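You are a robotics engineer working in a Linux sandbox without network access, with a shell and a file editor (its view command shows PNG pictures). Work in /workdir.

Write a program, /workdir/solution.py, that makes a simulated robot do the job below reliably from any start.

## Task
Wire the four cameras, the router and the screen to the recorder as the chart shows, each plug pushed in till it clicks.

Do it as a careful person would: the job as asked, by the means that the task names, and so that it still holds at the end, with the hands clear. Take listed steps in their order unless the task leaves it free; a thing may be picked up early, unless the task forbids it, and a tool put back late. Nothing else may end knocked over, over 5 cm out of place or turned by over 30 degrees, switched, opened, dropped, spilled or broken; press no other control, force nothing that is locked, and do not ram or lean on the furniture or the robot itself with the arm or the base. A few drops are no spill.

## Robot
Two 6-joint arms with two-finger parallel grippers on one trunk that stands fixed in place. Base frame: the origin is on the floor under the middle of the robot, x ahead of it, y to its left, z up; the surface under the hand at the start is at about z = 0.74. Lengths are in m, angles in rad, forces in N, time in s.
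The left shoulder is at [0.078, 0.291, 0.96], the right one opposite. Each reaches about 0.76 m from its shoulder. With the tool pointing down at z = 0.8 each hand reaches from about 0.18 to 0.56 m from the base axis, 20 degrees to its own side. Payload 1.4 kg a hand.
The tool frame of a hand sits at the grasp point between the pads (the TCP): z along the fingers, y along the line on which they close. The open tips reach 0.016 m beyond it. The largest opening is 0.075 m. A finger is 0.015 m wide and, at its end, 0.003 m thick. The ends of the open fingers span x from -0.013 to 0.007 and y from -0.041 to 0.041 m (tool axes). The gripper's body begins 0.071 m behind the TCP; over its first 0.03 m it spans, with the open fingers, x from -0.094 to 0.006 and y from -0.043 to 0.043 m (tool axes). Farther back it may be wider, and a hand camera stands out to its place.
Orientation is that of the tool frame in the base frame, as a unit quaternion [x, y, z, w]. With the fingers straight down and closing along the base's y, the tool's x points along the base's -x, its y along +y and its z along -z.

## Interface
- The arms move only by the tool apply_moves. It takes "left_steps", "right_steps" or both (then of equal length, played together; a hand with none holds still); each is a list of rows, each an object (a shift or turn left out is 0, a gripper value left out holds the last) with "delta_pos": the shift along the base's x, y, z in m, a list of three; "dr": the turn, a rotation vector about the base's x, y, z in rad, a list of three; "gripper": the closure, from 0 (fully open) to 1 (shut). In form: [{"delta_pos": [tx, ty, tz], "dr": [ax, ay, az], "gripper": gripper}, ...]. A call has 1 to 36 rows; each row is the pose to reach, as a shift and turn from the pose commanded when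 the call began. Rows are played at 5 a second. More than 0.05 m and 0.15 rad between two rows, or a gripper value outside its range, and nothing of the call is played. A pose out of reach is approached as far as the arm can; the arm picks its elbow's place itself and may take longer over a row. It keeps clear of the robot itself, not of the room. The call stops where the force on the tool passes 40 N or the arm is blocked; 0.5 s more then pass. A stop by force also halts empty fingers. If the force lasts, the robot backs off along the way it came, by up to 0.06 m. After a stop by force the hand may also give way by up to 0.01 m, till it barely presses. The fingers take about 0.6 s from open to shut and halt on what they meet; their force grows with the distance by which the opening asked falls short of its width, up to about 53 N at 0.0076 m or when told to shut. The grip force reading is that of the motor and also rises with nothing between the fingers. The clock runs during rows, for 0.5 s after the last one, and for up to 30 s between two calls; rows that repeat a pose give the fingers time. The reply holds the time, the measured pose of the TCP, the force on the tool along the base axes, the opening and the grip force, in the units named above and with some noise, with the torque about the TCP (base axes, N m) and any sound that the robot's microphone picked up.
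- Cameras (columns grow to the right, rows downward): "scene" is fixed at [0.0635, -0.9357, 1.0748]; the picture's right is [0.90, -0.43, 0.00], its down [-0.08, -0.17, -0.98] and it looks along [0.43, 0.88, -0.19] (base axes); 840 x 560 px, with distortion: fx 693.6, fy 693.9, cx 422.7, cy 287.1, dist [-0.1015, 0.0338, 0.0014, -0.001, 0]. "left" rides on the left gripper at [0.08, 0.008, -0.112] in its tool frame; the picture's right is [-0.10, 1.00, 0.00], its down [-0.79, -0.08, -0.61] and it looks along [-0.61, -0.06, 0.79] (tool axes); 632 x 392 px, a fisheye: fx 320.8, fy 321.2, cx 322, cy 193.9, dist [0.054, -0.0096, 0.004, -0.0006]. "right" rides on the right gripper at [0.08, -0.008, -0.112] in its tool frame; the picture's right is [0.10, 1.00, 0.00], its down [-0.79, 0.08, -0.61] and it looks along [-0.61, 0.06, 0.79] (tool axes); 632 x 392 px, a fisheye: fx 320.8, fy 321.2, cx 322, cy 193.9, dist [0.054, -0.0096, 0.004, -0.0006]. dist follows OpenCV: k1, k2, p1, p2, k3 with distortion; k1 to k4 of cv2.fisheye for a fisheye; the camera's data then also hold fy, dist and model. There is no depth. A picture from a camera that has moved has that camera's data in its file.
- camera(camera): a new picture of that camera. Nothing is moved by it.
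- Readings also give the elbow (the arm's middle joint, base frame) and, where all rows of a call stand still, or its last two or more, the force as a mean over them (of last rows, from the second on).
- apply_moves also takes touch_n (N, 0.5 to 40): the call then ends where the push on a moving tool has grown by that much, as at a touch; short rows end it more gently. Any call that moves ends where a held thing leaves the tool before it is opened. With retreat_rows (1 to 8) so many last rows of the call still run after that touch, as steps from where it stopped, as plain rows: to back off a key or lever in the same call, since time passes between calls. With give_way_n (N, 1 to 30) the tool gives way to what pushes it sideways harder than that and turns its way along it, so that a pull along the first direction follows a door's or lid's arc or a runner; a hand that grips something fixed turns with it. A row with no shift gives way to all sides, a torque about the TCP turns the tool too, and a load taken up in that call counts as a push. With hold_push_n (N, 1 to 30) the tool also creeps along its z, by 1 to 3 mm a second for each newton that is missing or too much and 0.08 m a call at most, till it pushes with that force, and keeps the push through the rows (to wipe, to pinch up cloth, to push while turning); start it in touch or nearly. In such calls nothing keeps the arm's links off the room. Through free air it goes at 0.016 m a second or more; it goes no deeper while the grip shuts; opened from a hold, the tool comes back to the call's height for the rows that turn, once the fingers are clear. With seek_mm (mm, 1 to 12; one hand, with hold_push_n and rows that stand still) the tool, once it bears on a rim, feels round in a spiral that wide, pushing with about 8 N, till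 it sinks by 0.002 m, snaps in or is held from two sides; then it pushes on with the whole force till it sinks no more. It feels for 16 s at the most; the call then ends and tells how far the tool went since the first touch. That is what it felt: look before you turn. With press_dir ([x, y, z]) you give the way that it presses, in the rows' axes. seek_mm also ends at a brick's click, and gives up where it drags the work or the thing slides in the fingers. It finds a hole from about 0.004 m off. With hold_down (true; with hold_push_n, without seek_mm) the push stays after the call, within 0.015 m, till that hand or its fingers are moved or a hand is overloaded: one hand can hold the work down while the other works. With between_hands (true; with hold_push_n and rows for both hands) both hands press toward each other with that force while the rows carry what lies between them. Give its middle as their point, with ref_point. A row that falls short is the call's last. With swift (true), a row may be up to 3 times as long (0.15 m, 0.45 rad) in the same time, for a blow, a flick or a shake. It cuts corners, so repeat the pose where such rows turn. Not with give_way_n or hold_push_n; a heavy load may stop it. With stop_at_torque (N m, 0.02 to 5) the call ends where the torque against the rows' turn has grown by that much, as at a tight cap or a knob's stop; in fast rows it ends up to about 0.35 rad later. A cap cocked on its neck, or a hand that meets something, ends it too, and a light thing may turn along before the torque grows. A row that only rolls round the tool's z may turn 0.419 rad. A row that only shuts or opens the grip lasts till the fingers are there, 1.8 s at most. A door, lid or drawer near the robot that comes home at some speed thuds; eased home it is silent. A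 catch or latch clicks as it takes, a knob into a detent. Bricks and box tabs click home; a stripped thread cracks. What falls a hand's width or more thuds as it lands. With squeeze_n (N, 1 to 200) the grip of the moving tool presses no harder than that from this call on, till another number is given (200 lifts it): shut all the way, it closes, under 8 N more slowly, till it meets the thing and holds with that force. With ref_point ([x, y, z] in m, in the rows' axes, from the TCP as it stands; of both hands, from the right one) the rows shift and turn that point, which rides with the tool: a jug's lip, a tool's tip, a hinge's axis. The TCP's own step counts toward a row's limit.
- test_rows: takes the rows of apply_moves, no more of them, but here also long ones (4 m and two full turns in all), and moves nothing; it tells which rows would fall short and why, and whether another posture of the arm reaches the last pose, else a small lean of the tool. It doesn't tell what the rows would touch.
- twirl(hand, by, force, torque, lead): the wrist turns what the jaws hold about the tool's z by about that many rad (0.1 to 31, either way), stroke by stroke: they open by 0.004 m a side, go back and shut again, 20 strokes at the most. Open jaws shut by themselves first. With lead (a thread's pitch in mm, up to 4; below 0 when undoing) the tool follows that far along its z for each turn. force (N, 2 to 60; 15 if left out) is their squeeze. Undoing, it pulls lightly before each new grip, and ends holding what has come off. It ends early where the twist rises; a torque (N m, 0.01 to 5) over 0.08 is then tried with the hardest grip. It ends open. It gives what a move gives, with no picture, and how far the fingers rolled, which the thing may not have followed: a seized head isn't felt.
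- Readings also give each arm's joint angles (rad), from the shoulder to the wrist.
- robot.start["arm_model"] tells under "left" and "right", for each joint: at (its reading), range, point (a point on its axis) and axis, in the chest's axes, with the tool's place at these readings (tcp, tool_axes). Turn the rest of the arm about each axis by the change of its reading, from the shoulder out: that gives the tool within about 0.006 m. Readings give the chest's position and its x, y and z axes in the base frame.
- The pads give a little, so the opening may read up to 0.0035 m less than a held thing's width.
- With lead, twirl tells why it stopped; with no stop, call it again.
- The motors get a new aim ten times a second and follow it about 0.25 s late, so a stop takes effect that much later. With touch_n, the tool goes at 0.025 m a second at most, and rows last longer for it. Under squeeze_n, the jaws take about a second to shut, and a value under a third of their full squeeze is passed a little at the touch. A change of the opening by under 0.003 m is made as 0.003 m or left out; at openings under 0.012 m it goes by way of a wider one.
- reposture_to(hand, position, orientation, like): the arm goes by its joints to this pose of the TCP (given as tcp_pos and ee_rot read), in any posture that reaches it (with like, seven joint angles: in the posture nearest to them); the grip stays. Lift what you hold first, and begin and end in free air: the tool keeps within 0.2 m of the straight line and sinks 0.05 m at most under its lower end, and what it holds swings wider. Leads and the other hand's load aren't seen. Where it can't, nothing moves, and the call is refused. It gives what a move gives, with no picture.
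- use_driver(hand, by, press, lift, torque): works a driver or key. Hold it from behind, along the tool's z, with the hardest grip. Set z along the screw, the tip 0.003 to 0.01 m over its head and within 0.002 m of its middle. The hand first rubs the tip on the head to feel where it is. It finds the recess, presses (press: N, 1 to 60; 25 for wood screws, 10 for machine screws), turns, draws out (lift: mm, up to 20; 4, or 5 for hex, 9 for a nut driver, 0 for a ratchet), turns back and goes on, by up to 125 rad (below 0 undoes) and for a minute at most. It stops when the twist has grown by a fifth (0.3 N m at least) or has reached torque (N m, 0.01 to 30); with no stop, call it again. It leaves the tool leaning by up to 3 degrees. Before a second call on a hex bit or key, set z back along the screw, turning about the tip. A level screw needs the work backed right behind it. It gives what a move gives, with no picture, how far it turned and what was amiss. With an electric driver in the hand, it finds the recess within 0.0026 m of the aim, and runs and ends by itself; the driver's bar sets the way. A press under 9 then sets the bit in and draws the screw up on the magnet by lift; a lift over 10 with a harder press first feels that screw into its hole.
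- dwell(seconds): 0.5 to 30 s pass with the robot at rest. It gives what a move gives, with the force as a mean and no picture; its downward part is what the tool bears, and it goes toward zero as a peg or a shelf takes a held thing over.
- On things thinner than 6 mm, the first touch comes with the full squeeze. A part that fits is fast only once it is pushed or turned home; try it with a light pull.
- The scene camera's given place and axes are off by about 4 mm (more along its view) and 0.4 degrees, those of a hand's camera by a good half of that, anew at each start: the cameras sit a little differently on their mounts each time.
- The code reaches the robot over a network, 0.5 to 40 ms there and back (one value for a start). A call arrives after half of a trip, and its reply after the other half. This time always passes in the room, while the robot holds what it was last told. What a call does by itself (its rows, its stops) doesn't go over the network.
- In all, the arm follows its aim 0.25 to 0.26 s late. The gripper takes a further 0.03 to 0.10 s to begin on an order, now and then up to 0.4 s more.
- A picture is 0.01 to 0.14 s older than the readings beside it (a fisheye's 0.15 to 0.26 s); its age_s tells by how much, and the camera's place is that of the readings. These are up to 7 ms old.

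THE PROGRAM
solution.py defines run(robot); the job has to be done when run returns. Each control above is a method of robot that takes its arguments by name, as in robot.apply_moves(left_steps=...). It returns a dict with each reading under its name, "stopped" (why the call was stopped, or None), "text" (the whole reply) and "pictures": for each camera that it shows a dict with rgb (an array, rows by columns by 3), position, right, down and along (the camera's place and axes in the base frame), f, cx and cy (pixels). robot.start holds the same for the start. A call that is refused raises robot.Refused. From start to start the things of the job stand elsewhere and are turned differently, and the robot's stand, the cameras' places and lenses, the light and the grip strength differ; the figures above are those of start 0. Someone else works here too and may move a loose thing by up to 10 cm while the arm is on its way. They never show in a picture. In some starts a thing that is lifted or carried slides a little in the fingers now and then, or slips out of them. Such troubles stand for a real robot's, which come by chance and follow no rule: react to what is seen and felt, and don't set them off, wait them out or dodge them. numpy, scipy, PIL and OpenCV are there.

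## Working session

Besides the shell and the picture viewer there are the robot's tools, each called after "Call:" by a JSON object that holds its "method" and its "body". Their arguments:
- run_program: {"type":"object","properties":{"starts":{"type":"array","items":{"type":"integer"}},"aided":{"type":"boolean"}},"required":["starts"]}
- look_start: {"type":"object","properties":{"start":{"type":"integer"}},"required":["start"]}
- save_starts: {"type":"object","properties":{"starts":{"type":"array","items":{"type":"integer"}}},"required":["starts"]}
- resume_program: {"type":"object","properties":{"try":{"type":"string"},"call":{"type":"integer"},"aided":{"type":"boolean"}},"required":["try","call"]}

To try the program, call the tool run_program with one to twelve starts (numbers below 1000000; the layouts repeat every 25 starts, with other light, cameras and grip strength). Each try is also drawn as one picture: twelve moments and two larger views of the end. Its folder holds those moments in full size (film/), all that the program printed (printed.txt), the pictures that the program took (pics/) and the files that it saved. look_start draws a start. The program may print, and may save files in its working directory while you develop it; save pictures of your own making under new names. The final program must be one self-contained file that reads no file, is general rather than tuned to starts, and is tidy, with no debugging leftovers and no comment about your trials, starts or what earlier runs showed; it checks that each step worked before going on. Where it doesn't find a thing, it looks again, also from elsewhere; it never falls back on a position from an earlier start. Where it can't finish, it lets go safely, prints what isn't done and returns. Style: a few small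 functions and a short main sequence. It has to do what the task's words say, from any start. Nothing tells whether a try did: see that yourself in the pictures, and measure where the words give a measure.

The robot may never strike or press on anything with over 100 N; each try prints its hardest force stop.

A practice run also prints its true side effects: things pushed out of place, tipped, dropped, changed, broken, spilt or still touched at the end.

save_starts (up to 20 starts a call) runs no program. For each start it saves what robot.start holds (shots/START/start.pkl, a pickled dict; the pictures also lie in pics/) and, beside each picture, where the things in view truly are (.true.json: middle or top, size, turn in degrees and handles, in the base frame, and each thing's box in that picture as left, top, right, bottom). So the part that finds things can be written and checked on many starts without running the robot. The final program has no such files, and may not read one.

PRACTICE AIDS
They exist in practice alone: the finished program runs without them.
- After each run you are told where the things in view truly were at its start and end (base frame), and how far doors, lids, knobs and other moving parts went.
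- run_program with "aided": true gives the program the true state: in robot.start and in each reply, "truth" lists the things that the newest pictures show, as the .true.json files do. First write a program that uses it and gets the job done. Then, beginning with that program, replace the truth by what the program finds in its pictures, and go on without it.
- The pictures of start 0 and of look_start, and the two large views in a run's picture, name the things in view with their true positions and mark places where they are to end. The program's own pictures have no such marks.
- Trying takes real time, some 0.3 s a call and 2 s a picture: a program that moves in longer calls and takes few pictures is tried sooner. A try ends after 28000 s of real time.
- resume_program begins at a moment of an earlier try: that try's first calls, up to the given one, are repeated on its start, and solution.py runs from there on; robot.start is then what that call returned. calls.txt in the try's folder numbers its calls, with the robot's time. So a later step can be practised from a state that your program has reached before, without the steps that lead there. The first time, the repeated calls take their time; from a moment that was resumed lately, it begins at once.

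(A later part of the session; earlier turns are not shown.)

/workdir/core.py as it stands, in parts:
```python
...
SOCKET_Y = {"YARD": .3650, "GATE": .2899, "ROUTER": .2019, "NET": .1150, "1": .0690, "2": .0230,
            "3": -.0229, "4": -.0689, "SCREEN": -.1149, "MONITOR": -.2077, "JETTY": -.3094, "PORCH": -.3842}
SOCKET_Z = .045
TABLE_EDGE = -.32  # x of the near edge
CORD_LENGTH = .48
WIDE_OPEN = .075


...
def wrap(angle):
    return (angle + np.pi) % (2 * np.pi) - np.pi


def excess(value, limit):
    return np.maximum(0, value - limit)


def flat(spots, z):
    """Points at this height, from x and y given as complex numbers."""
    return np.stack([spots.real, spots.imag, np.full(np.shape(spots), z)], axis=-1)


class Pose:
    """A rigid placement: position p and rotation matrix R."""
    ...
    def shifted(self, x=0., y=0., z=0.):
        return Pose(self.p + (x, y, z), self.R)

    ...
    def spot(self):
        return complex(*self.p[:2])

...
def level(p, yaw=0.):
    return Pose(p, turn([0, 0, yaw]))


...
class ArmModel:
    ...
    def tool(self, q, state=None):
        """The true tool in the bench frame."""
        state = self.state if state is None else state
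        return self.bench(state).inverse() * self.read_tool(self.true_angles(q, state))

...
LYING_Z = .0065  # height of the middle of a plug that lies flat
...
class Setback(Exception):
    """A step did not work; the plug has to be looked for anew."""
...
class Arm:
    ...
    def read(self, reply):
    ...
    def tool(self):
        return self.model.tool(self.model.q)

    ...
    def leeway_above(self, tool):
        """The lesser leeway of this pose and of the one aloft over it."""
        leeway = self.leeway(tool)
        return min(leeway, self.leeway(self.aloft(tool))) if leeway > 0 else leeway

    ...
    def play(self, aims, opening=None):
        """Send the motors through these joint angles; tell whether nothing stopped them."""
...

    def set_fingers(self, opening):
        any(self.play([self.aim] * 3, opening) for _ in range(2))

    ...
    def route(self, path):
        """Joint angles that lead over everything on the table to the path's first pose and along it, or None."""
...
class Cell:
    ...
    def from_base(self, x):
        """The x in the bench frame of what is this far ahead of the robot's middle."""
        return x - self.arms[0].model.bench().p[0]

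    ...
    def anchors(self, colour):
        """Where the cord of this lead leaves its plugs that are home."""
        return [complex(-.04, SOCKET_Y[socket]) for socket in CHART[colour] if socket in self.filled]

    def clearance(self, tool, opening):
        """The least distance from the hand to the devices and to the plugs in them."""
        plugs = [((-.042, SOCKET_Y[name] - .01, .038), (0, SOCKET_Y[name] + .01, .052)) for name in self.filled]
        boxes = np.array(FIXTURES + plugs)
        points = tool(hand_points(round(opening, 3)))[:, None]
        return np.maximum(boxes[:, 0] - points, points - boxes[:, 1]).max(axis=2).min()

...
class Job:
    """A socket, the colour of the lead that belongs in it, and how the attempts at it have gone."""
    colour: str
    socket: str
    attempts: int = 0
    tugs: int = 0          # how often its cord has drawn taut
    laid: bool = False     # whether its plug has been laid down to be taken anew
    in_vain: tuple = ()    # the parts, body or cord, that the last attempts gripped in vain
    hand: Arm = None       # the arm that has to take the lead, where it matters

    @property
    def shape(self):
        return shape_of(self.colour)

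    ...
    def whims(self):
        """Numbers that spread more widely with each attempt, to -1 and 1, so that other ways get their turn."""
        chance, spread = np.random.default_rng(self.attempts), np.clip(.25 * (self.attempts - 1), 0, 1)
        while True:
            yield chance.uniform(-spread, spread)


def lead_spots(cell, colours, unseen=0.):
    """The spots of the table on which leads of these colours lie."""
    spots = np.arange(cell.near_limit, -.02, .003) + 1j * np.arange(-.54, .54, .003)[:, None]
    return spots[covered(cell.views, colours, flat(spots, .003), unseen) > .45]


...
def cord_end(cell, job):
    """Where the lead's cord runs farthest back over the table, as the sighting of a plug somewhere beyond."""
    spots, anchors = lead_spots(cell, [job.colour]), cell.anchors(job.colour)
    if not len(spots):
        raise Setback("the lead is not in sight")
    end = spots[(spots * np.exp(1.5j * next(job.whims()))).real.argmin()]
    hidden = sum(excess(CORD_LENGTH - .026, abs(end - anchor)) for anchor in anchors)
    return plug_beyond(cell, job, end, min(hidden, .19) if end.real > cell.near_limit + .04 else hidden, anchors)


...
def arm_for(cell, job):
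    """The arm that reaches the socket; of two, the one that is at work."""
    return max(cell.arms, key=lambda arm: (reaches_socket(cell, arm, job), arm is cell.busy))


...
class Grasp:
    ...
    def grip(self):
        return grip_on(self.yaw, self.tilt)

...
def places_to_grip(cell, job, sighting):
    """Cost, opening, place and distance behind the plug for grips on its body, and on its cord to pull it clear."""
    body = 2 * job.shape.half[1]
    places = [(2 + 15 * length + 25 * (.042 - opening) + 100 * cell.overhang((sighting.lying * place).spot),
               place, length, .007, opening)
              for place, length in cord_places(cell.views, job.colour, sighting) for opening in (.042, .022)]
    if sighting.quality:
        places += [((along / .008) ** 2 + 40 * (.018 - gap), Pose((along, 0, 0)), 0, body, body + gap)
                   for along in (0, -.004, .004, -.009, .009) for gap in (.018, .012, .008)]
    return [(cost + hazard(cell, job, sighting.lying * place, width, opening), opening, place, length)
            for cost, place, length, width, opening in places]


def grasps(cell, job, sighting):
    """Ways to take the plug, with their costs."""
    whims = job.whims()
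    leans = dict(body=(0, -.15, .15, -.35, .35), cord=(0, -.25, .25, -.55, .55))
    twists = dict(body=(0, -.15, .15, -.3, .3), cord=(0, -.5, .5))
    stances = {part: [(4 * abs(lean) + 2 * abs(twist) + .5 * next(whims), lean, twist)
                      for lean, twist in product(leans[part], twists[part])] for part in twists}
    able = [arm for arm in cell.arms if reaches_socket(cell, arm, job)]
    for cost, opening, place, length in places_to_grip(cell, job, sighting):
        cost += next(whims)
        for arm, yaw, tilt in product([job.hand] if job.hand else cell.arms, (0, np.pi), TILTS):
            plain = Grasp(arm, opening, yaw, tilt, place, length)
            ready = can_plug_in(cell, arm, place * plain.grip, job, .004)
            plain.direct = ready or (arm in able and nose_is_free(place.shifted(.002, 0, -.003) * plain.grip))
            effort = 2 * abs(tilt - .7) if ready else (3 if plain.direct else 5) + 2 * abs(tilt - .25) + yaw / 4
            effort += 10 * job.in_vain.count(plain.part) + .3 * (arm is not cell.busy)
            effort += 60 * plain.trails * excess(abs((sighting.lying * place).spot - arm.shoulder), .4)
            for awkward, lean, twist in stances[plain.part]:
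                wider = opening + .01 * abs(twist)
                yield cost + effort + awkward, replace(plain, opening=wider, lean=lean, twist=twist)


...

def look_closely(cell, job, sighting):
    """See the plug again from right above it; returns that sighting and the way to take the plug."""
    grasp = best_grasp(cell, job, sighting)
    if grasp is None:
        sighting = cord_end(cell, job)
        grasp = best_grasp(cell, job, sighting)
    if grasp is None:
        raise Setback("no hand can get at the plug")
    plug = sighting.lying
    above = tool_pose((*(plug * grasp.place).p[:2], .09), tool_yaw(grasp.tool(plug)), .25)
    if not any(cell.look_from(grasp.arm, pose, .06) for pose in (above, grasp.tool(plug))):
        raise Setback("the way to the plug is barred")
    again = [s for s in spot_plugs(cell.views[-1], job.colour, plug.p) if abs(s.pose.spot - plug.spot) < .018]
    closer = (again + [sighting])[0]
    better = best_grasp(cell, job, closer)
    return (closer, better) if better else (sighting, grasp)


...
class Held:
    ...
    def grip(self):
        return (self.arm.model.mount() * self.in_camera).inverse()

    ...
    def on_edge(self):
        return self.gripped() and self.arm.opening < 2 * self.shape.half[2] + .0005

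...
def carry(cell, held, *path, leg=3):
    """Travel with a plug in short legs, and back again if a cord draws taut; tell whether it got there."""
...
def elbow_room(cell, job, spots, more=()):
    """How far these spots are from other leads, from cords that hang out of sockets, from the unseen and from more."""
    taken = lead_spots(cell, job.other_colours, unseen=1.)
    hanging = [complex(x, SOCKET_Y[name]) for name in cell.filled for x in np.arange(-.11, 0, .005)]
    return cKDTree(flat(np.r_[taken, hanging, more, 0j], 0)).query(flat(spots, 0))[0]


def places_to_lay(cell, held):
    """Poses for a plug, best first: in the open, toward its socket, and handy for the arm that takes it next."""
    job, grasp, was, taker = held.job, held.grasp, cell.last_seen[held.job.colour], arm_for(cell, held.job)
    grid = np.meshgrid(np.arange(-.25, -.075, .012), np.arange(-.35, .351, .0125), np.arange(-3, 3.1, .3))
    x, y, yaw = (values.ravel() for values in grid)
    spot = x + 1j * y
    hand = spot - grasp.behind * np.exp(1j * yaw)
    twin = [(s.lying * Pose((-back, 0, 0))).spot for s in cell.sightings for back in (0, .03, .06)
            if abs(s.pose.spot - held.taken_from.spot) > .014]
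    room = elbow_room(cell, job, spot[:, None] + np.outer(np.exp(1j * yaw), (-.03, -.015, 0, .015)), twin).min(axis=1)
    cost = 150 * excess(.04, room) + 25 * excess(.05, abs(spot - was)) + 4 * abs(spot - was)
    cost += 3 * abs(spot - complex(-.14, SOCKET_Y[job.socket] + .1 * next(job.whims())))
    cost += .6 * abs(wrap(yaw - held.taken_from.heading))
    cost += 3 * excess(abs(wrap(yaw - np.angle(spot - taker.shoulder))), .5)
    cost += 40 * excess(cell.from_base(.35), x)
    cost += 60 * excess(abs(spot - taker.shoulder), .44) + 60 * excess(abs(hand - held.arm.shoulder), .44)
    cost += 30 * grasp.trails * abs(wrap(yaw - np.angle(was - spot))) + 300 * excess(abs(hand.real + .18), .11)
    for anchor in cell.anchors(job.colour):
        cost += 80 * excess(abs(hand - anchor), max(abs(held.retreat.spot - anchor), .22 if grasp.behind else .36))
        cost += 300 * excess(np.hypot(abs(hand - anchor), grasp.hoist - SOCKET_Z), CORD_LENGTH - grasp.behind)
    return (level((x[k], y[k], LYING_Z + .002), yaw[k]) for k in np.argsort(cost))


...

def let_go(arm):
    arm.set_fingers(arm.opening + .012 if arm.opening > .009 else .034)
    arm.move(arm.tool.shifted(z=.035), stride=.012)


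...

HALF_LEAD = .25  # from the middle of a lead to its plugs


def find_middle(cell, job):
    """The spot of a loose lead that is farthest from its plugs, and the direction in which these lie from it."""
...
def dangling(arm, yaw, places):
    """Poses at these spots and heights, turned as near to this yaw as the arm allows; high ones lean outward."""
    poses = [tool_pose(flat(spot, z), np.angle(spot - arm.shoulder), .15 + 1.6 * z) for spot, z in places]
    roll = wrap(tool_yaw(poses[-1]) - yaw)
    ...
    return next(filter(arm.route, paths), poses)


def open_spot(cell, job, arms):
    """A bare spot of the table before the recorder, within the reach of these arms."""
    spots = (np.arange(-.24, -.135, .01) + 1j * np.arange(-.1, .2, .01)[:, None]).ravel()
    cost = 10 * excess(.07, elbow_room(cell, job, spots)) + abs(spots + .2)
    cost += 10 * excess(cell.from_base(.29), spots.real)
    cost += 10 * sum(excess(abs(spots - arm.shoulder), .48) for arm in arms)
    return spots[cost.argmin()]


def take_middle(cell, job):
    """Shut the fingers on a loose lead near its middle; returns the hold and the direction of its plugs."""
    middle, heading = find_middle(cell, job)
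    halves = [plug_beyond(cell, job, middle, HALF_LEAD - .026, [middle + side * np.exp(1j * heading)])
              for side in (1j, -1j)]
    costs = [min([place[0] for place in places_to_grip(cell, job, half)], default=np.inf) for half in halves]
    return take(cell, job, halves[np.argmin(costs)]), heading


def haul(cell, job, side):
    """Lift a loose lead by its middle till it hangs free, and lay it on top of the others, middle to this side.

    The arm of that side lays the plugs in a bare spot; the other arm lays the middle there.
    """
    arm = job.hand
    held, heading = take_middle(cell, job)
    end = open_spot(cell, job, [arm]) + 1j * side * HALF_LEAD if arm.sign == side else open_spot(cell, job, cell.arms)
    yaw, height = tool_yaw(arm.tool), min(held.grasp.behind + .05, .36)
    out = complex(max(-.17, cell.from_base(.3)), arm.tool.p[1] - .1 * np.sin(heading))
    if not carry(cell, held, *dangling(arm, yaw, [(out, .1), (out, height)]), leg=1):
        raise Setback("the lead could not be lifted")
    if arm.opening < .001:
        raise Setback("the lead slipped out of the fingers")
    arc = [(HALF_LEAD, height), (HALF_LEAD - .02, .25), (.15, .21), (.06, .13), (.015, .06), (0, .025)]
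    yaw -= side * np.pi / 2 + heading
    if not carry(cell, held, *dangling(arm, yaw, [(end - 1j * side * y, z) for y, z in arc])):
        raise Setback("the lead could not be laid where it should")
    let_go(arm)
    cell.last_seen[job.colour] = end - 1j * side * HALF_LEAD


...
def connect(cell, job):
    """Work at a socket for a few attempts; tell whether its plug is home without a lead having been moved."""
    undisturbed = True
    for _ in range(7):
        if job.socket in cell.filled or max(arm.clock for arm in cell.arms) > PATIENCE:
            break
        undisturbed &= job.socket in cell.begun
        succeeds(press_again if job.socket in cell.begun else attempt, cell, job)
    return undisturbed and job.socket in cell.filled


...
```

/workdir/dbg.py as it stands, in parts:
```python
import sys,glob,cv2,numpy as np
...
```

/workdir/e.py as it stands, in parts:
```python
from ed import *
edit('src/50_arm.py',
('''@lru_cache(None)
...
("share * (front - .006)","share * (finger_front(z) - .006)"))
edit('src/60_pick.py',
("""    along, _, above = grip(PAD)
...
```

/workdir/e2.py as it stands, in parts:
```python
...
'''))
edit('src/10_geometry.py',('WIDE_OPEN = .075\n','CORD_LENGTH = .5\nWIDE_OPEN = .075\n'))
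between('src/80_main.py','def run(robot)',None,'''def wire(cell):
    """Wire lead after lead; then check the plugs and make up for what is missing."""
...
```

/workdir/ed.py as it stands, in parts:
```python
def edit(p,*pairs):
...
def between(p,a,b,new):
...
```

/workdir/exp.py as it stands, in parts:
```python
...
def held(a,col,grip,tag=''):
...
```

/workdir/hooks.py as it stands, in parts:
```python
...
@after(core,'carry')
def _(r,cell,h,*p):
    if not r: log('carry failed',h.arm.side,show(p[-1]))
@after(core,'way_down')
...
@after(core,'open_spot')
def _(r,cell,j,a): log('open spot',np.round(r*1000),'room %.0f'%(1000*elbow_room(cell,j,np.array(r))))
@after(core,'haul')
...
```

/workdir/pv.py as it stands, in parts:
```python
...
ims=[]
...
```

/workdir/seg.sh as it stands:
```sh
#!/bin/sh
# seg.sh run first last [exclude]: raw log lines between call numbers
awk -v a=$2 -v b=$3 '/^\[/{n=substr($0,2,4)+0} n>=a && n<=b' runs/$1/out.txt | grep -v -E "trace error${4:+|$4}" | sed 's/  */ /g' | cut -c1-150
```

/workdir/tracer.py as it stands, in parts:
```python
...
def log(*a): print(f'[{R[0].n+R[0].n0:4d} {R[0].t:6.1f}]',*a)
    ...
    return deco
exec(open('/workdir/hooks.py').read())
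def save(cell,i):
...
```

```bash
cd /workdir; cp core.py solution.py; cat > tmp/e1.py <<'E'
from ed import *
edit('src/62_haul.py',
('''def open_spot(cell, job, arms):
    """A bare spot of the table before the recorder, within the reach of these arms."""
    spots = (np.arange(-.24, -.135, .01) + 1j''','''def open_spot(cell, job, arms, margin):
    """A bare spot before the recorder, within the reach of these arms and this far from the table's edge."""
    spots = (np.arange(TABLE_EDGE + margin, -.135, .01) + 1j'''),
('''HALF_LEAD = .25  # from the middle of a lead to its plugs


''',''),
('''def take_middle(cell, job):''','''def landing(cell, job, side):
    """Where to lay a lead's middle and its plugs, which dangle and have to come down far from the table's edge.

    The arm of this side lays the plugs in a bare spot; the other arm lays the middle there.
    """
    if job.hand.sign == side:
        plugs = open_spot(cell, job, [job.hand], .13)
        return plugs + 1j * side * HALF_LEAD, plugs
    middle = open_spot(cell, job, cell.arms, .09)
    return middle, complex(max(middle.real, TABLE_EDGE + .15), middle.imag - side * HALF_LEAD)


def take_middle(cell, job):'''),
('''on top of the others, middle to this side.

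    The arm of that side lays the plugs in a bare spot; the other arm lays the middle there.
    """
''','''on top of the others, middle to this side."""
'''),
('''    end = open_spot(cell, job, [arm]) + 1j * side * HALF_LEAD if arm.sign == side else open_spot(cell, job, cell.arms)
''','''    middle, plugs = landing(cell, job, side)
'''))
between('src/62_haul.py','    arc = [',None,'''    arc = [(1, height), (.92, .25), (.6, .21), (.24, .13), (.06, .06), (0, .025)]
    way = dangling(arm, yaw - side * np.pi / 2 - heading, [(middle + share * (plugs - middle), z) for share, z in arc])
    if not (carry(cell, held, way[0]) and arm.rest(4) and carry(cell, held, *way)):
        raise Setback("the lead could not be laid where it should")
    let_go(arm)
    cell.last_seen[job.colour] = plugs
''')
edit('src/10_geometry.py',('CORD_LENGTH = .48\n','CORD_LENGTH = .48\nHALF_LEAD = .25    # from the middle of a lead to its plugs\n'))
edit('src/50_arm.py',('''    def set_fingers(self, opening):''','''    def rest(self, seconds):
        return self.play([self.aim] * 5 * seconds)

    def set_fingers(self, opening):'''))
edit('src/60_pick.py',
("2 + 15 * length + 25 * (.042 - opening)","2 + 15 * length + 60 * (.042 - opening)"),
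("cord=(0, -.25, .25, -.55, .55))","cord=(0,))"),
('''    tugs: int = 0 ''','''    searches: int = 0      # how often the whole table was searched without a sign of its lead
    tugs: int = 0 '''),
('''        raise Setback("the lead is not in sight")''','''        job.searches += 1
        raise Setback("the lead is not in sight")'''),
('''def look_closely(''','''def onto_lead(cell, job, sighting, grasp):
    """The sighting, moved so that the grasp meets the lead; a raised cord seems to shift from view to view."""
    shifts = lead_spots(cell, [job.colour]) - (sighting.lying * grasp.place).spot
    shift = min(shifts[abs(shifts) < .03], key=abs, default=0j)
    moved = replace(sighting, pose=sighting.pose.shifted(shift.real, shift.imag))
    return moved if cell.clearance(grasp.tool(moved.lying), grasp.opening) > .003 else sighting


def look_closely('''),
("if better else (sighting, grasp)","if better else (onto_lead(cell, job, sighting, grasp), grasp)"))
between('src/60_pick.py','def places_to_lay','def let_go','''def untidiness(cell, held, spot, heading):
    """The cost of a plug's lying so: it should be in the open, toward its socket and handy for the next grip."""
    job, was, taker = held.job, cell.last_seen[held.job.colour], arm_for(cell, held.job)
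    twin = [(s.lying * Pose((-back, 0, 0))).spot for s in cell.sightings for back in (0, .03, .06)
            if abs(s.pose.spot - held.taken_from.spot) > .014]
    body = spot[:, None] + np.outer(np.exp(1j * heading), (-.03, -.015, 0, .015))
    cost = 150 * excess(.04, elbow_room(cell, job, body, twin).min(axis=1))
    cost += 25 * excess(.05, abs(spot - was)) + 4 * abs(spot - was) + .6 * abs(wrap(heading - held.taken_from.heading))
    cost += 3 * abs(spot - complex(-.14, SOCKET_Y[job.socket] + .1 * next(job.whims())))
    cost += 3 * excess(abs(wrap(heading - np.angle(spot - taker.shoulder))), .5)
    cost += 40 * excess(cell.from_base(.35), spot.real) + 60 * excess(abs(spot - taker.shoulder), .44)
    if not cell.anchors(job.colour):
        cost += 30 * excess(TABLE_EDGE, spot.real - HALF_LEAD * np.cos(heading))
    return cost


def places_to_lay(cell, held):
    """Poses on the table for what is between the fingers, best first; a trailing plug is dragged toward them."""
    grasp = held.grasp
    grid = np.meshgrid(np.arange(-.25, -.075, .012), np.arange(-.35, .351, .0125), np.arange(-3, 3.1, .3))
    x, y, yaw = (values.ravel() for values in grid)
    hand = x + 1j * y - (0 if grasp.trails else grasp.behind * np.exp(1j * yaw))
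    heading = np.angle(held.taken_from.spot - hand) if grasp.trails else yaw
    cost = untidiness(cell, held, hand + grasp.behind * np.exp(1j * heading), heading) + abs(wrap(yaw - heading))
    cost += 60 * excess(abs(hand - held.arm.shoulder), .44) + 300 * excess(abs(hand.real + .18), .11)
    for anchor in cell.anchors(held.job.colour):
        cost += 80 * excess(abs(hand - anchor), max(abs(held.retreat.spot - anchor), .22 if grasp.behind else .36))
        cost += 300 * excess(np.hypot(abs(hand - anchor), grasp.hoist - SOCKET_Z), CORD_LENGTH - grasp.behind)
    return (level(flat(hand[k], LYING_Z + .002), yaw[k]) for k in np.argsort(cost))


def way_down(cell, held):
    """Poses of the tool that lay the plug in a good place; one that was gripped on edge is rolled flat."""
    arm, grasp, barred = held.arm, held.grasp, Counter()
    roll = held.on_edge() * (-1.) ** held.job.attempts
    for place, lean in product(places_to_lay(cell, held), (roll, -roll) if roll else (0,)):
        barred[place.heading, lean] += 1
        if barred[place.heading, lean] > 20 and barred[place.heading, lean] % 15:
            continue
        laying = Grasp(arm, .03, grasp.yaw, min(grasp.tilt, .58), lean=lean)
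        way = [laying.tool(place, 0, ahead).shifted(z=z)
               for ahead, z in ((.04 if grasp.behind else -.03, grasp.hoist), (0, .015), (0, 0))]
        if all(cell.clearance(tool, .03) > .01 and arm.leeway_above(tool) > .1 for tool in way[::2]) and arm.route(way):
            return way
    raise Setback("there is no place to lay the plug")


''')
edit('src/80_main.py',("if job.socket in cell.filled or max(","if job.socket in cell.filled or job.searches > 3 or max("))
edit('hooks.py',("def _(r,cell,j,a): log('open spot'","def _(r,cell,j,*a): log('open spot'"),
("def _(r,cell,h,*p):\n    if not r: log('carry","def _(r,cell,h,*p,**k):\n    if not r: log('carry"),
("def _(r,cell,h,*p):\n    if h.job.hand:","def _(r,cell,h,*p,**k):\n    if h.job.hand:"))
E
python3 -c "exec(open('tmp/e1.py').read())"; sh build.sh; python3 smoke.py -l
python3 - <<'E'
import glob,re
for f in sorted(glob.glob('/workdir/runs/03[4-7]*/out.txt')):
    for l in open(f):
        if '=====' in l: m=re.search(r"\('(\w+)', '(\w+)'",l)
        if '] grasp' in l: g=l
        if '] laid' in l and m[2] in 'GATE YARD PORCH JETTY ROUTER MONITOR'.split() and f[14:17]=='037': print(f[14:26],m[2],re.sub(' +',' ',g[20:75]).strip()[:50],'->',re.sub(' +',' ',l[19:70]).strip())
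E
```

```text
037_start185 YARD l at [-162. -46.] -65 q0.70 D -4 t0.76 l0 w0 o34 l -> [-125.7 22. 46. ] ypr[-35. 11.2 0.2]
037_start185 YARD l at [-125. 23.] -33 q0.67 D 0 t0.76 l0 w0 o34 lee -> [-167.2 -13.2 48.8] ypr[-52.2 11. -0.3]
037_start185 YARD l at [-169. -10.] -49 q0.70 D 0 t0.76 l0 w0 o34 le -> [-117.7 23.2 42.8] ypr[-34.9 10.4 -0.1]
037_start185 YARD l at [-119. 26.] -33 q0.67 D 0 t0.76 l0 w0 o28 lee -> [-151.4 9. 42.8] ypr[-52.3 11.3 0.1]
037_start191 MONITOR r at [-33. -52.] 85 q0.88 IND -50 t0.25 l0 w0 o22  -> [-116.8 37.9 45.1] ypr[52.1 -0.1 -0.1]
037_start199 MONITOR r at [-80. -67.] 68 q0.74 IND -62 t0.25 l0 w0 o22  -> [-97.5 41.1 42.1] ypr[75.4 -0.7 0.4]
037_start199 MONITOR r at [-101. 41.] 77 q0.62 D 4 t0.68 l0 w0 o28 leew -> [-90.5 69.3 53.3] ypr[34.5 3.1 1.5]smoke ok
```

```bash
cd /workdir && grep -n "=====" runs/037_start185/out.txt | sed -n 10,11p; n=$(grep "'YARD')" runs/037_start185/out.txt | head -1 | cut -c2-5); ./seg.sh 037_start185 $n $((n+150)) "spot|slip|push" | head -60; H=150 python3 pv.py 038/212 1315 1340 1;  awk '$2>1318 && $2<1340 {printf "%s:%s:%s  ", $1,$2,substr($4,1,3)}' runs/038_start212/calls.txt; echo; awk '$2>1322 && $2<1352 {printf "%s:%s:%s  ", $1,$2,substr($4,1,3)}' runs/038_start201/calls.txt
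```

```text
274:[ 413  614.1] ===== 9 ('yellow', 'YARD') {} resume at 413
420:[ 775 1130.7] ===== 10 ('yellow', '2') {} resume at 774
[ 413 614.1] let go 21.7 [-179.7 190.4 60.5]
[ 413 614.1] HAULED left
[ 413 614.1] ===== 9 ('yellow', 'YARD') {} resume at 413
[ 415 618.0] grasp l at [-162. -46.] -67 q0.72 D -4 t0.76 l0 w0 o34 leeway 0.74 room 0.080 hazard 2.5
[ 417 621.9] grasp l at [-162. -46.] -65 q0.70 D -4 t0.76 l0 w0 o34 leeway 0.69 room 0.080 hazard 1.6
[ 419 626.3] refined [-162.2 -46.1 6.3] ypr[-64.8 -1.8 -0.4] 0.57 marks 4
[ 421 630.1] shut 0.0153 56.1 pad [-4.4 -0. 1.5] tilt 0.76 tipz 2.2
[ 428 638.7] measure 0.65 [ 0.2 -0. 1. ] [ 0.1 -0.7 -0.4] pad [-4.6 -0. 0.6] tilt 0.75
[ 438 653.6] drawn None [-12.6 -0.6 2. ]
[ 444 660.5] measure 0.52 [ 0.4 -0. 0.8] [ 0.1 0.4 -0.3] pad [-4.7 -0. 0.6] tilt 0.77
[ 452 672.0] drawn None [-16.6 -1.6 1.7]
[ 458 678.8] measure 0.46 [ 0.3 -0.1 0.7] [ 0.2 0.8 -0.7] pad [-4.7 0. 0.7] tilt 0.77
[ 466 690.2] drawn None [-12.8 0.4 3.4]
[ 466 690.2] FAILED YARD
[ 466 690.2] way down [-135.4 28.7 18.5] -34 room 48
[ 471 697.6] way down [-135.4 28.7 18.5] -34 room 48
[ 476 706.1] let go 14.9 [-134.7 28.3 57.7]
[ 476 706.1] laid [-125.7 22. 46. ] ypr[-35. 11.2 0.2]
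[ 486 718.9] grasp l at [-126. 24.] -34 q0.64 D 0 t0.76 l0 w0 o34 leeway 0.44 room 0.058 hazard 0.0
[ 488 722.7] grasp l at [-125. 23.] -33 q0.67 D 0 t0.76 l0 w0 o34 leeway 0.44 room 0.057 hazard 0.0
[ 490 726.7] refined [-125.8 24.1 8.5] ypr[-32.8 -7.1 -0.8] 0.53 marks 5
[ 492 730.5] shut 0.0156 56.0 pad [ 0.3 -0. -1. ] tilt 0.76 tipz 0.6
[ 500 740.4] measure 0.61 [-0.4 -0.2 -1.5] [ 0.1 -0.1 -0.3] pad [0.6 0.2 0.4] tilt 0.76
[ 510 755.0] drawn None [-15.7 -1.9 1.3]
[ 516 761.8] measure 0.59 [-0.3 -0.3 -1.7] [ 0.3 0.7 -0.6] pad [0.6 0.3 0.7] tilt 0.77
[ 524 773.3] drawn None [-14.4 -0.1 -0.2]
[ 530 780.1] measure 0.57 [-0.4 -0.2 -1.7] [ 0.4 0.7 -0.4] pad [0.7 0.2 0.6] tilt 0.77
[ 538 791.6] drawn None [-14.6 -1.7 0.4]
[ 538 791.6] FAILED YARD
[ 538 791.6] way down [-170.1 -7.3 18.5] -52 room 62
[ 544 800.4] way down [-170.1 -7.3 18.5] -52 room 62
[ 549 809.0] let go 15.5 [-170.6 -8.5 59.3]
[ 549 809.0] laid [-167.2 -13.2 48.8] ypr[-52.2 11. -0.3]
[ 557 820.6] travel failed left [-176.2 -60. 140. ] ypr[-178.9 -11.5 -180. ]
[ 559 823.0] grasp l at [-169. -8.] -49 q0.73 D 0 t0.76 l0 w0 o34 leeway 0.28 room 0.088 hazard 0.0
[ 561 827.7] grasp l at [-169. -10.] -49 q0.70 D 0 t0.76 l0 w0 o34 leeway 0.29 room 0.087 hazard 0.0
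[ 563 832.0] refined [-168.2 -10.5 4.1] ypr[-48.5 5.2 0.5] 0.46 marks 7
620 620
872:1318.6:app  873:1318.6:cam  874:1320.0:app  875:1320.0:cam  876:1321.4:app  877:1321.4:cam  878:1322.8:app  879:1322.9:cam  880:1324.3:app  881:1325.8:app  882:1327.1:app  883:1328.9:app  884:1328.9:cam  885:1332.9:app  886:1332.9:cam  887:1335.2:app  888:1335.2:cam  889:1338.0:app  890:1338.0:cam  
901:1324.5:app  902:1324.5:cam  903:1327.1:app  904:1327.2:cam  905:1329.0:app  906:1330.2:app  907:1331.9:app  908:1333.7:app  909:1337.8:app  910:1339.2:app  911:1341.1:app  912:1345.5:app  913:1345.5:cam  914:1349.5:app  915:1349.5:cam  
```

```bash
cd /workdir && ls && ls tmp | head -50 && wc -l src/*.py && diff -r src src_037 | head -400
```

```text
__pycache__
all.sh
ba.py
base.py
build.sh
cam.py
core.py
dbg.py
dev.py
e.py
e1.py
e2.py
e3.py
ed.py
exp.py
exp1.py
exp2.py
exp3.py
exp4.py
exp5.py
exp6.py
fl.py
fs.py
hooks.py
hv.py
kin.py
kin2.py
kinfit.py
lay.py
lg.sh
marks.py
mont.py
o.sh
old
peek.py
pics
plot.py
pv.py
pw.py
rd.py
runs
sc.py
seat.py
seg.sh
shots
sm.sh
smoke.py
solution.py
src
src_014
src_016
src_018
src_027
src_030
src_033
src_036
src_037
start0
stub.py
t1.py
t10.py
t11.py
t12.py
t13.py
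t14.py
t15.py
t16.py
t17.py
t18.py
t19.py
t19b.py
t2.py
t20.py
t21.py
t22.py
t23.py
t24.py
t25.py
t26.py
t27.py
t28.py
t3.py
t30.py
t31.py
t32.py
t33.py
t34.py
t35.py
t36.py
t37.py
t38.py
t39.py
t4.py
t40.py
t41.py
t42.py
t43.py
t44.py
t45.py
t46.py
t47.py
t48.py
t49.py
t5.py
t50.py
t51.py
t52.py
t53.py
t54.py
t55.py
t56.py
t6.py
t7.py
t8.py
t9.py
tmp
tracer.py
tv.py
vw.py
a.png
b.png
benches.pkl
body.pkl
cold
e1.py
limit
m0.png
m1.png
m2.png
more
mosaic.png
resume
span
src_012
src_old
  129 src/10_geometry.py
  161 src/20_view.py
  154 src/30_model.py
  245 src/40_plugs.py
  122 src/45_held.py
  301 src/50_arm.py
  472 src/60_pick.py
   73 src/62_haul.py
   81 src/65_regrip.py
  151 src/70_insert.py
  111 src/80_main.py
 2000 total
diff -r src/10_geometry.py src_037/10_geometry.py
30d29
< HALF_LEAD = .25    # from the middle of a lead to its plugs
diff -r src/50_arm.py src_037/50_arm.py
110,112d109
<     def rest(self, seconds):
<         return self.play([self.aim] * 5 * seconds)
< 
diff -r src/60_pick.py src_037/60_pick.py
9d8
<     searches: int = 0      # how often the whole table was searched without a sign of its lead
58d56
<         job.searches += 1
187c185
<     places = [(2 + 15 * length + 60 * (.042 - opening) + 100 * cell.overhang((sighting.lying * place).spot),
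---
>     places = [(2 + 15 * length + 25 * (.042 - opening) + 100 * cell.overhang((sighting.lying * place).spot),
200c198
<     leans = dict(body=(0, -.15, .15, -.35, .35), cord=(0,))
---
>     leans = dict(body=(0, -.15, .15, -.35, .35), cord=(0, -.25, .25, -.55, .55))
237,244d234
< def onto_lead(cell, job, sighting, grasp):
<     """The sighting, moved so that the grasp meets the lead; a raised cord seems to shift from view to view."""
<     shifts = lead_spots(cell, [job.colour]) - (sighting.lying * grasp.place).spot
<     shift = min(shifts[abs(shifts) < .03], key=abs, default=0j)
<     moved = replace(sighting, pose=sighting.pose.shifted(shift.real, shift.imag))
<     return moved if cell.clearance(grasp.tool(moved.lying), grasp.opening) > .003 else sighting
< 
< 
260c250
<     return (closer, better) if better else (onto_lead(cell, job, sighting, grasp), grasp)
---
>     return (closer, better) if better else (sighting, grasp)
409,424d398
< def untidiness(cell, held, spot, heading):
<     """The cost of a plug's lying so: it should be in the open, toward its socket and handy for the next grip."""
<     job, was, taker = held.job, cell.last_seen[held.job.colour], arm_for(cell, held.job)
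<     twin = [(s.lying * Pose((-back, 0, 0))).spot for s in cell.sightings for back in (0, .03, .06)
<             if abs(s.pose.spot - held.taken_from.spot) > .014]
<     body = spot[:, None] + np.outer(np.exp(1j * heading), (-.03, -.015, 0, .015))
<     cost = 150 * excess(.04, elbow_room(cell, job, body, twin).min(axis=1))
<     cost += 25 * excess(.05, abs(spot - was)) + 4 * abs(spot - was) + .6 * abs(wrap(heading - held.taken_from.heading))
<     cost += 3 * abs(spot - complex(-.14, SOCKET_Y[job.socket] + .1 * next(job.whims())))
<     cost += 3 * excess(abs(wrap(heading - np.angle(spot - taker.shoulder))), .5)
<     cost += 40 * excess(cell.from_base(.35), spot.real) + 60 * excess(abs(spot - taker.shoulder), .44)
<     if not cell.anchors(job.colour):
<         cost += 30 * excess(TABLE_EDGE, spot.real - HALF_LEAD * np.cos(heading))
<     return cost
< 
< 
426,427c400,401
<     """Poses on the table for what is between the fingers, best first; a trailing plug is dragged toward them."""
<     grasp = held.grasp
---
>     """Poses for a plug, best first: in the open, toward its socket, and handy for the arm that takes it next."""
>     job, grasp, was, taker = held.job, held.grasp, cell.last_seen[held.job.colour], arm_for(cell, held.job)
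430,434c404,416
<     hand = x + 1j * y - (0 if grasp.trails else grasp.behind * np.exp(1j * yaw))
<     heading = np.angle(held.taken_from.spot - hand) if grasp.trails else yaw
<     cost = untidiness(cell, held, hand + grasp.behind * np.exp(1j * heading), heading) + abs(wrap(yaw - heading))
<     cost += 60 * excess(abs(hand - held.arm.shoulder), .44) + 300 * excess(abs(hand.real + .18), .11)
<     for anchor in cell.anchors(held.job.colour):
---
>     spot = x + 1j * y
>     hand = spot - grasp.behind * np.exp(1j * yaw)
>     twin = [(s.lying * Pose((-back, 0, 0))).spot for s in cell.sightings for back in (0, .03, .06)
>             if abs(s.pose.spot - held.taken_from.spot) > .014]
>     room = elbow_room(cell, job, spot[:, None] + np.outer(np.exp(1j * yaw), (-.03, -.015, 0, .015)), twin).min(axis=1)
>     cost = 150 * excess(.04, room) + 25 * excess(.05, abs(spot - was)) + 4 * abs(spot - was)
>     cost += 3 * abs(spot - complex(-.14, SOCKET_Y[job.socket] + .1 * next(job.whims())))
>     cost += .6 * abs(wrap(yaw - held.taken_from.heading))
>     cost += 3 * excess(abs(wrap(yaw - np.angle(spot - taker.shoulder))), .5)
>     cost += 40 * excess(cell.from_base(.35), x)
>     cost += 60 * excess(abs(spot - taker.shoulder), .44) + 60 * excess(abs(hand - held.arm.shoulder), .44)
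>     cost += 30 * grasp.trails * abs(wrap(yaw - np.angle(was - spot))) + 300 * excess(abs(hand.real + .18), .11)
>     for anchor in cell.anchors(job.colour):
437c419
<     return (level(flat(hand[k], LYING_Z + .002), yaw[k]) for k in np.argsort(cost))
---
>     return (level((x[k], y[k], LYING_Z + .002), yaw[k]) for k in np.argsort(cost))
444,446c426,428
<     for place, lean in product(places_to_lay(cell, held), (roll, -roll) if roll else (0,)):
<         barred[place.heading, lean] += 1
<         if barred[place.heading, lean] > 20 and barred[place.heading, lean] % 15:
---
>     for plug, lean in product(places_to_lay(cell, held), (roll, -roll) if roll else (0,)):
>         barred[plug.heading, lean] += 1
>         if barred[plug.heading, lean] > 20 and barred[plug.heading, lean] % 15:
448,449c430,431
<         laying = Grasp(arm, .03, grasp.yaw, min(grasp.tilt, .58), lean=lean)
<         way = [laying.tool(place, 0, ahead).shifted(z=z)
---
>         laying = Grasp(arm, .03, grasp.yaw, min(grasp.tilt, .58), Pose((-grasp.behind, 0, 0)), lean=lean)
>         way = [laying.tool(plug, 0, ahead).shifted(z=z)
diff -r src/62_haul.py src_037/62_haul.py
2a3,5
> HALF_LEAD = .25  # from the middle of a lead to its plugs
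> 
> 
27,29c30,32
< def open_spot(cell, job, arms, margin):
<     """A bare spot before the recorder, within the reach of these arms and this far from the table's edge."""
<     spots = (np.arange(TABLE_EDGE + margin, -.135, .01) + 1j * np.arange(-.1, .2, .01)[:, None]).ravel()
---
> def open_spot(cell, job, arms):
>     """A bare spot of the table before the recorder, within the reach of these arms."""
>     spots = (np.arange(-.24, -.135, .01) + 1j * np.arange(-.1, .2, .01)[:, None]).ravel()
36,47d38
< def landing(cell, job, side):
<     """Where to lay a lead's middle and its plugs, which dangle and have to come down far from the table's edge.
< 
<     The arm of this side lays the plugs in a bare spot; the other arm lays the middle there.
<     """
<     if job.hand.sign == side:
<         plugs = open_spot(cell, job, [job.hand], .13)
<         return plugs + 1j * side * HALF_LEAD, plugs
<     middle = open_spot(cell, job, cell.arms, .09)
<     return middle, complex(max(middle.real, TABLE_EDGE + .15), middle.imag - side * HALF_LEAD)
< 
< 
58c49,52
<     """Lift a loose lead by its middle till it hangs free, and lay it on top of the others, middle to this side."""
---
>     """Lift a loose lead by its middle till it hangs free, and lay it on top of the others, middle to this side.
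> 
>     The arm of that side lays the plugs in a bare spot; the other arm lays the middle there.
>     """
61c55
<     middle, plugs = landing(cell, job, side)
---
>     end = open_spot(cell, job, [arm]) + 1j * side * HALF_LEAD if arm.sign == side else open_spot(cell, job, cell.arms)
68,70c62,64
<     arc = [(1, height), (.92, .25), (.6, .21), (.24, .13), (.06, .06), (0, .025)]
<     way = dangling(arm, yaw - side * np.pi / 2 - heading, [(middle + share * (plugs - middle), z) for share, z in arc])
<     if not (carry(cell, held, way[0]) and arm.rest(4) and carry(cell, held, *way)):
---
>     arc = [(HALF_LEAD, height), (HALF_LEAD - .02, .25), (.15, .21), (.06, .13), (.015, .06), (0, .025)]
>     yaw -= side * np.pi / 2 + heading
>     if not carry(cell, held, *dangling(arm, yaw, [(end - 1j * side * y, z) for y, z in arc])):
73c67,69
<     cell.last_seen[job.colour] = plugs
---
>     cell.last_seen[job.colour] = end - 1j * side * HALF_LEAD
> 
> 
diff -r src/80_main.py src_037/80_main.py
52c52
<         if job.socket in cell.filled or job.searches > 3 or max(arm.clock for arm in cell.arms) > PATIENCE:
---
>         if job.socket in cell.filled or max(arm.clock for arm in cell.arms) > PATIENCE:
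```

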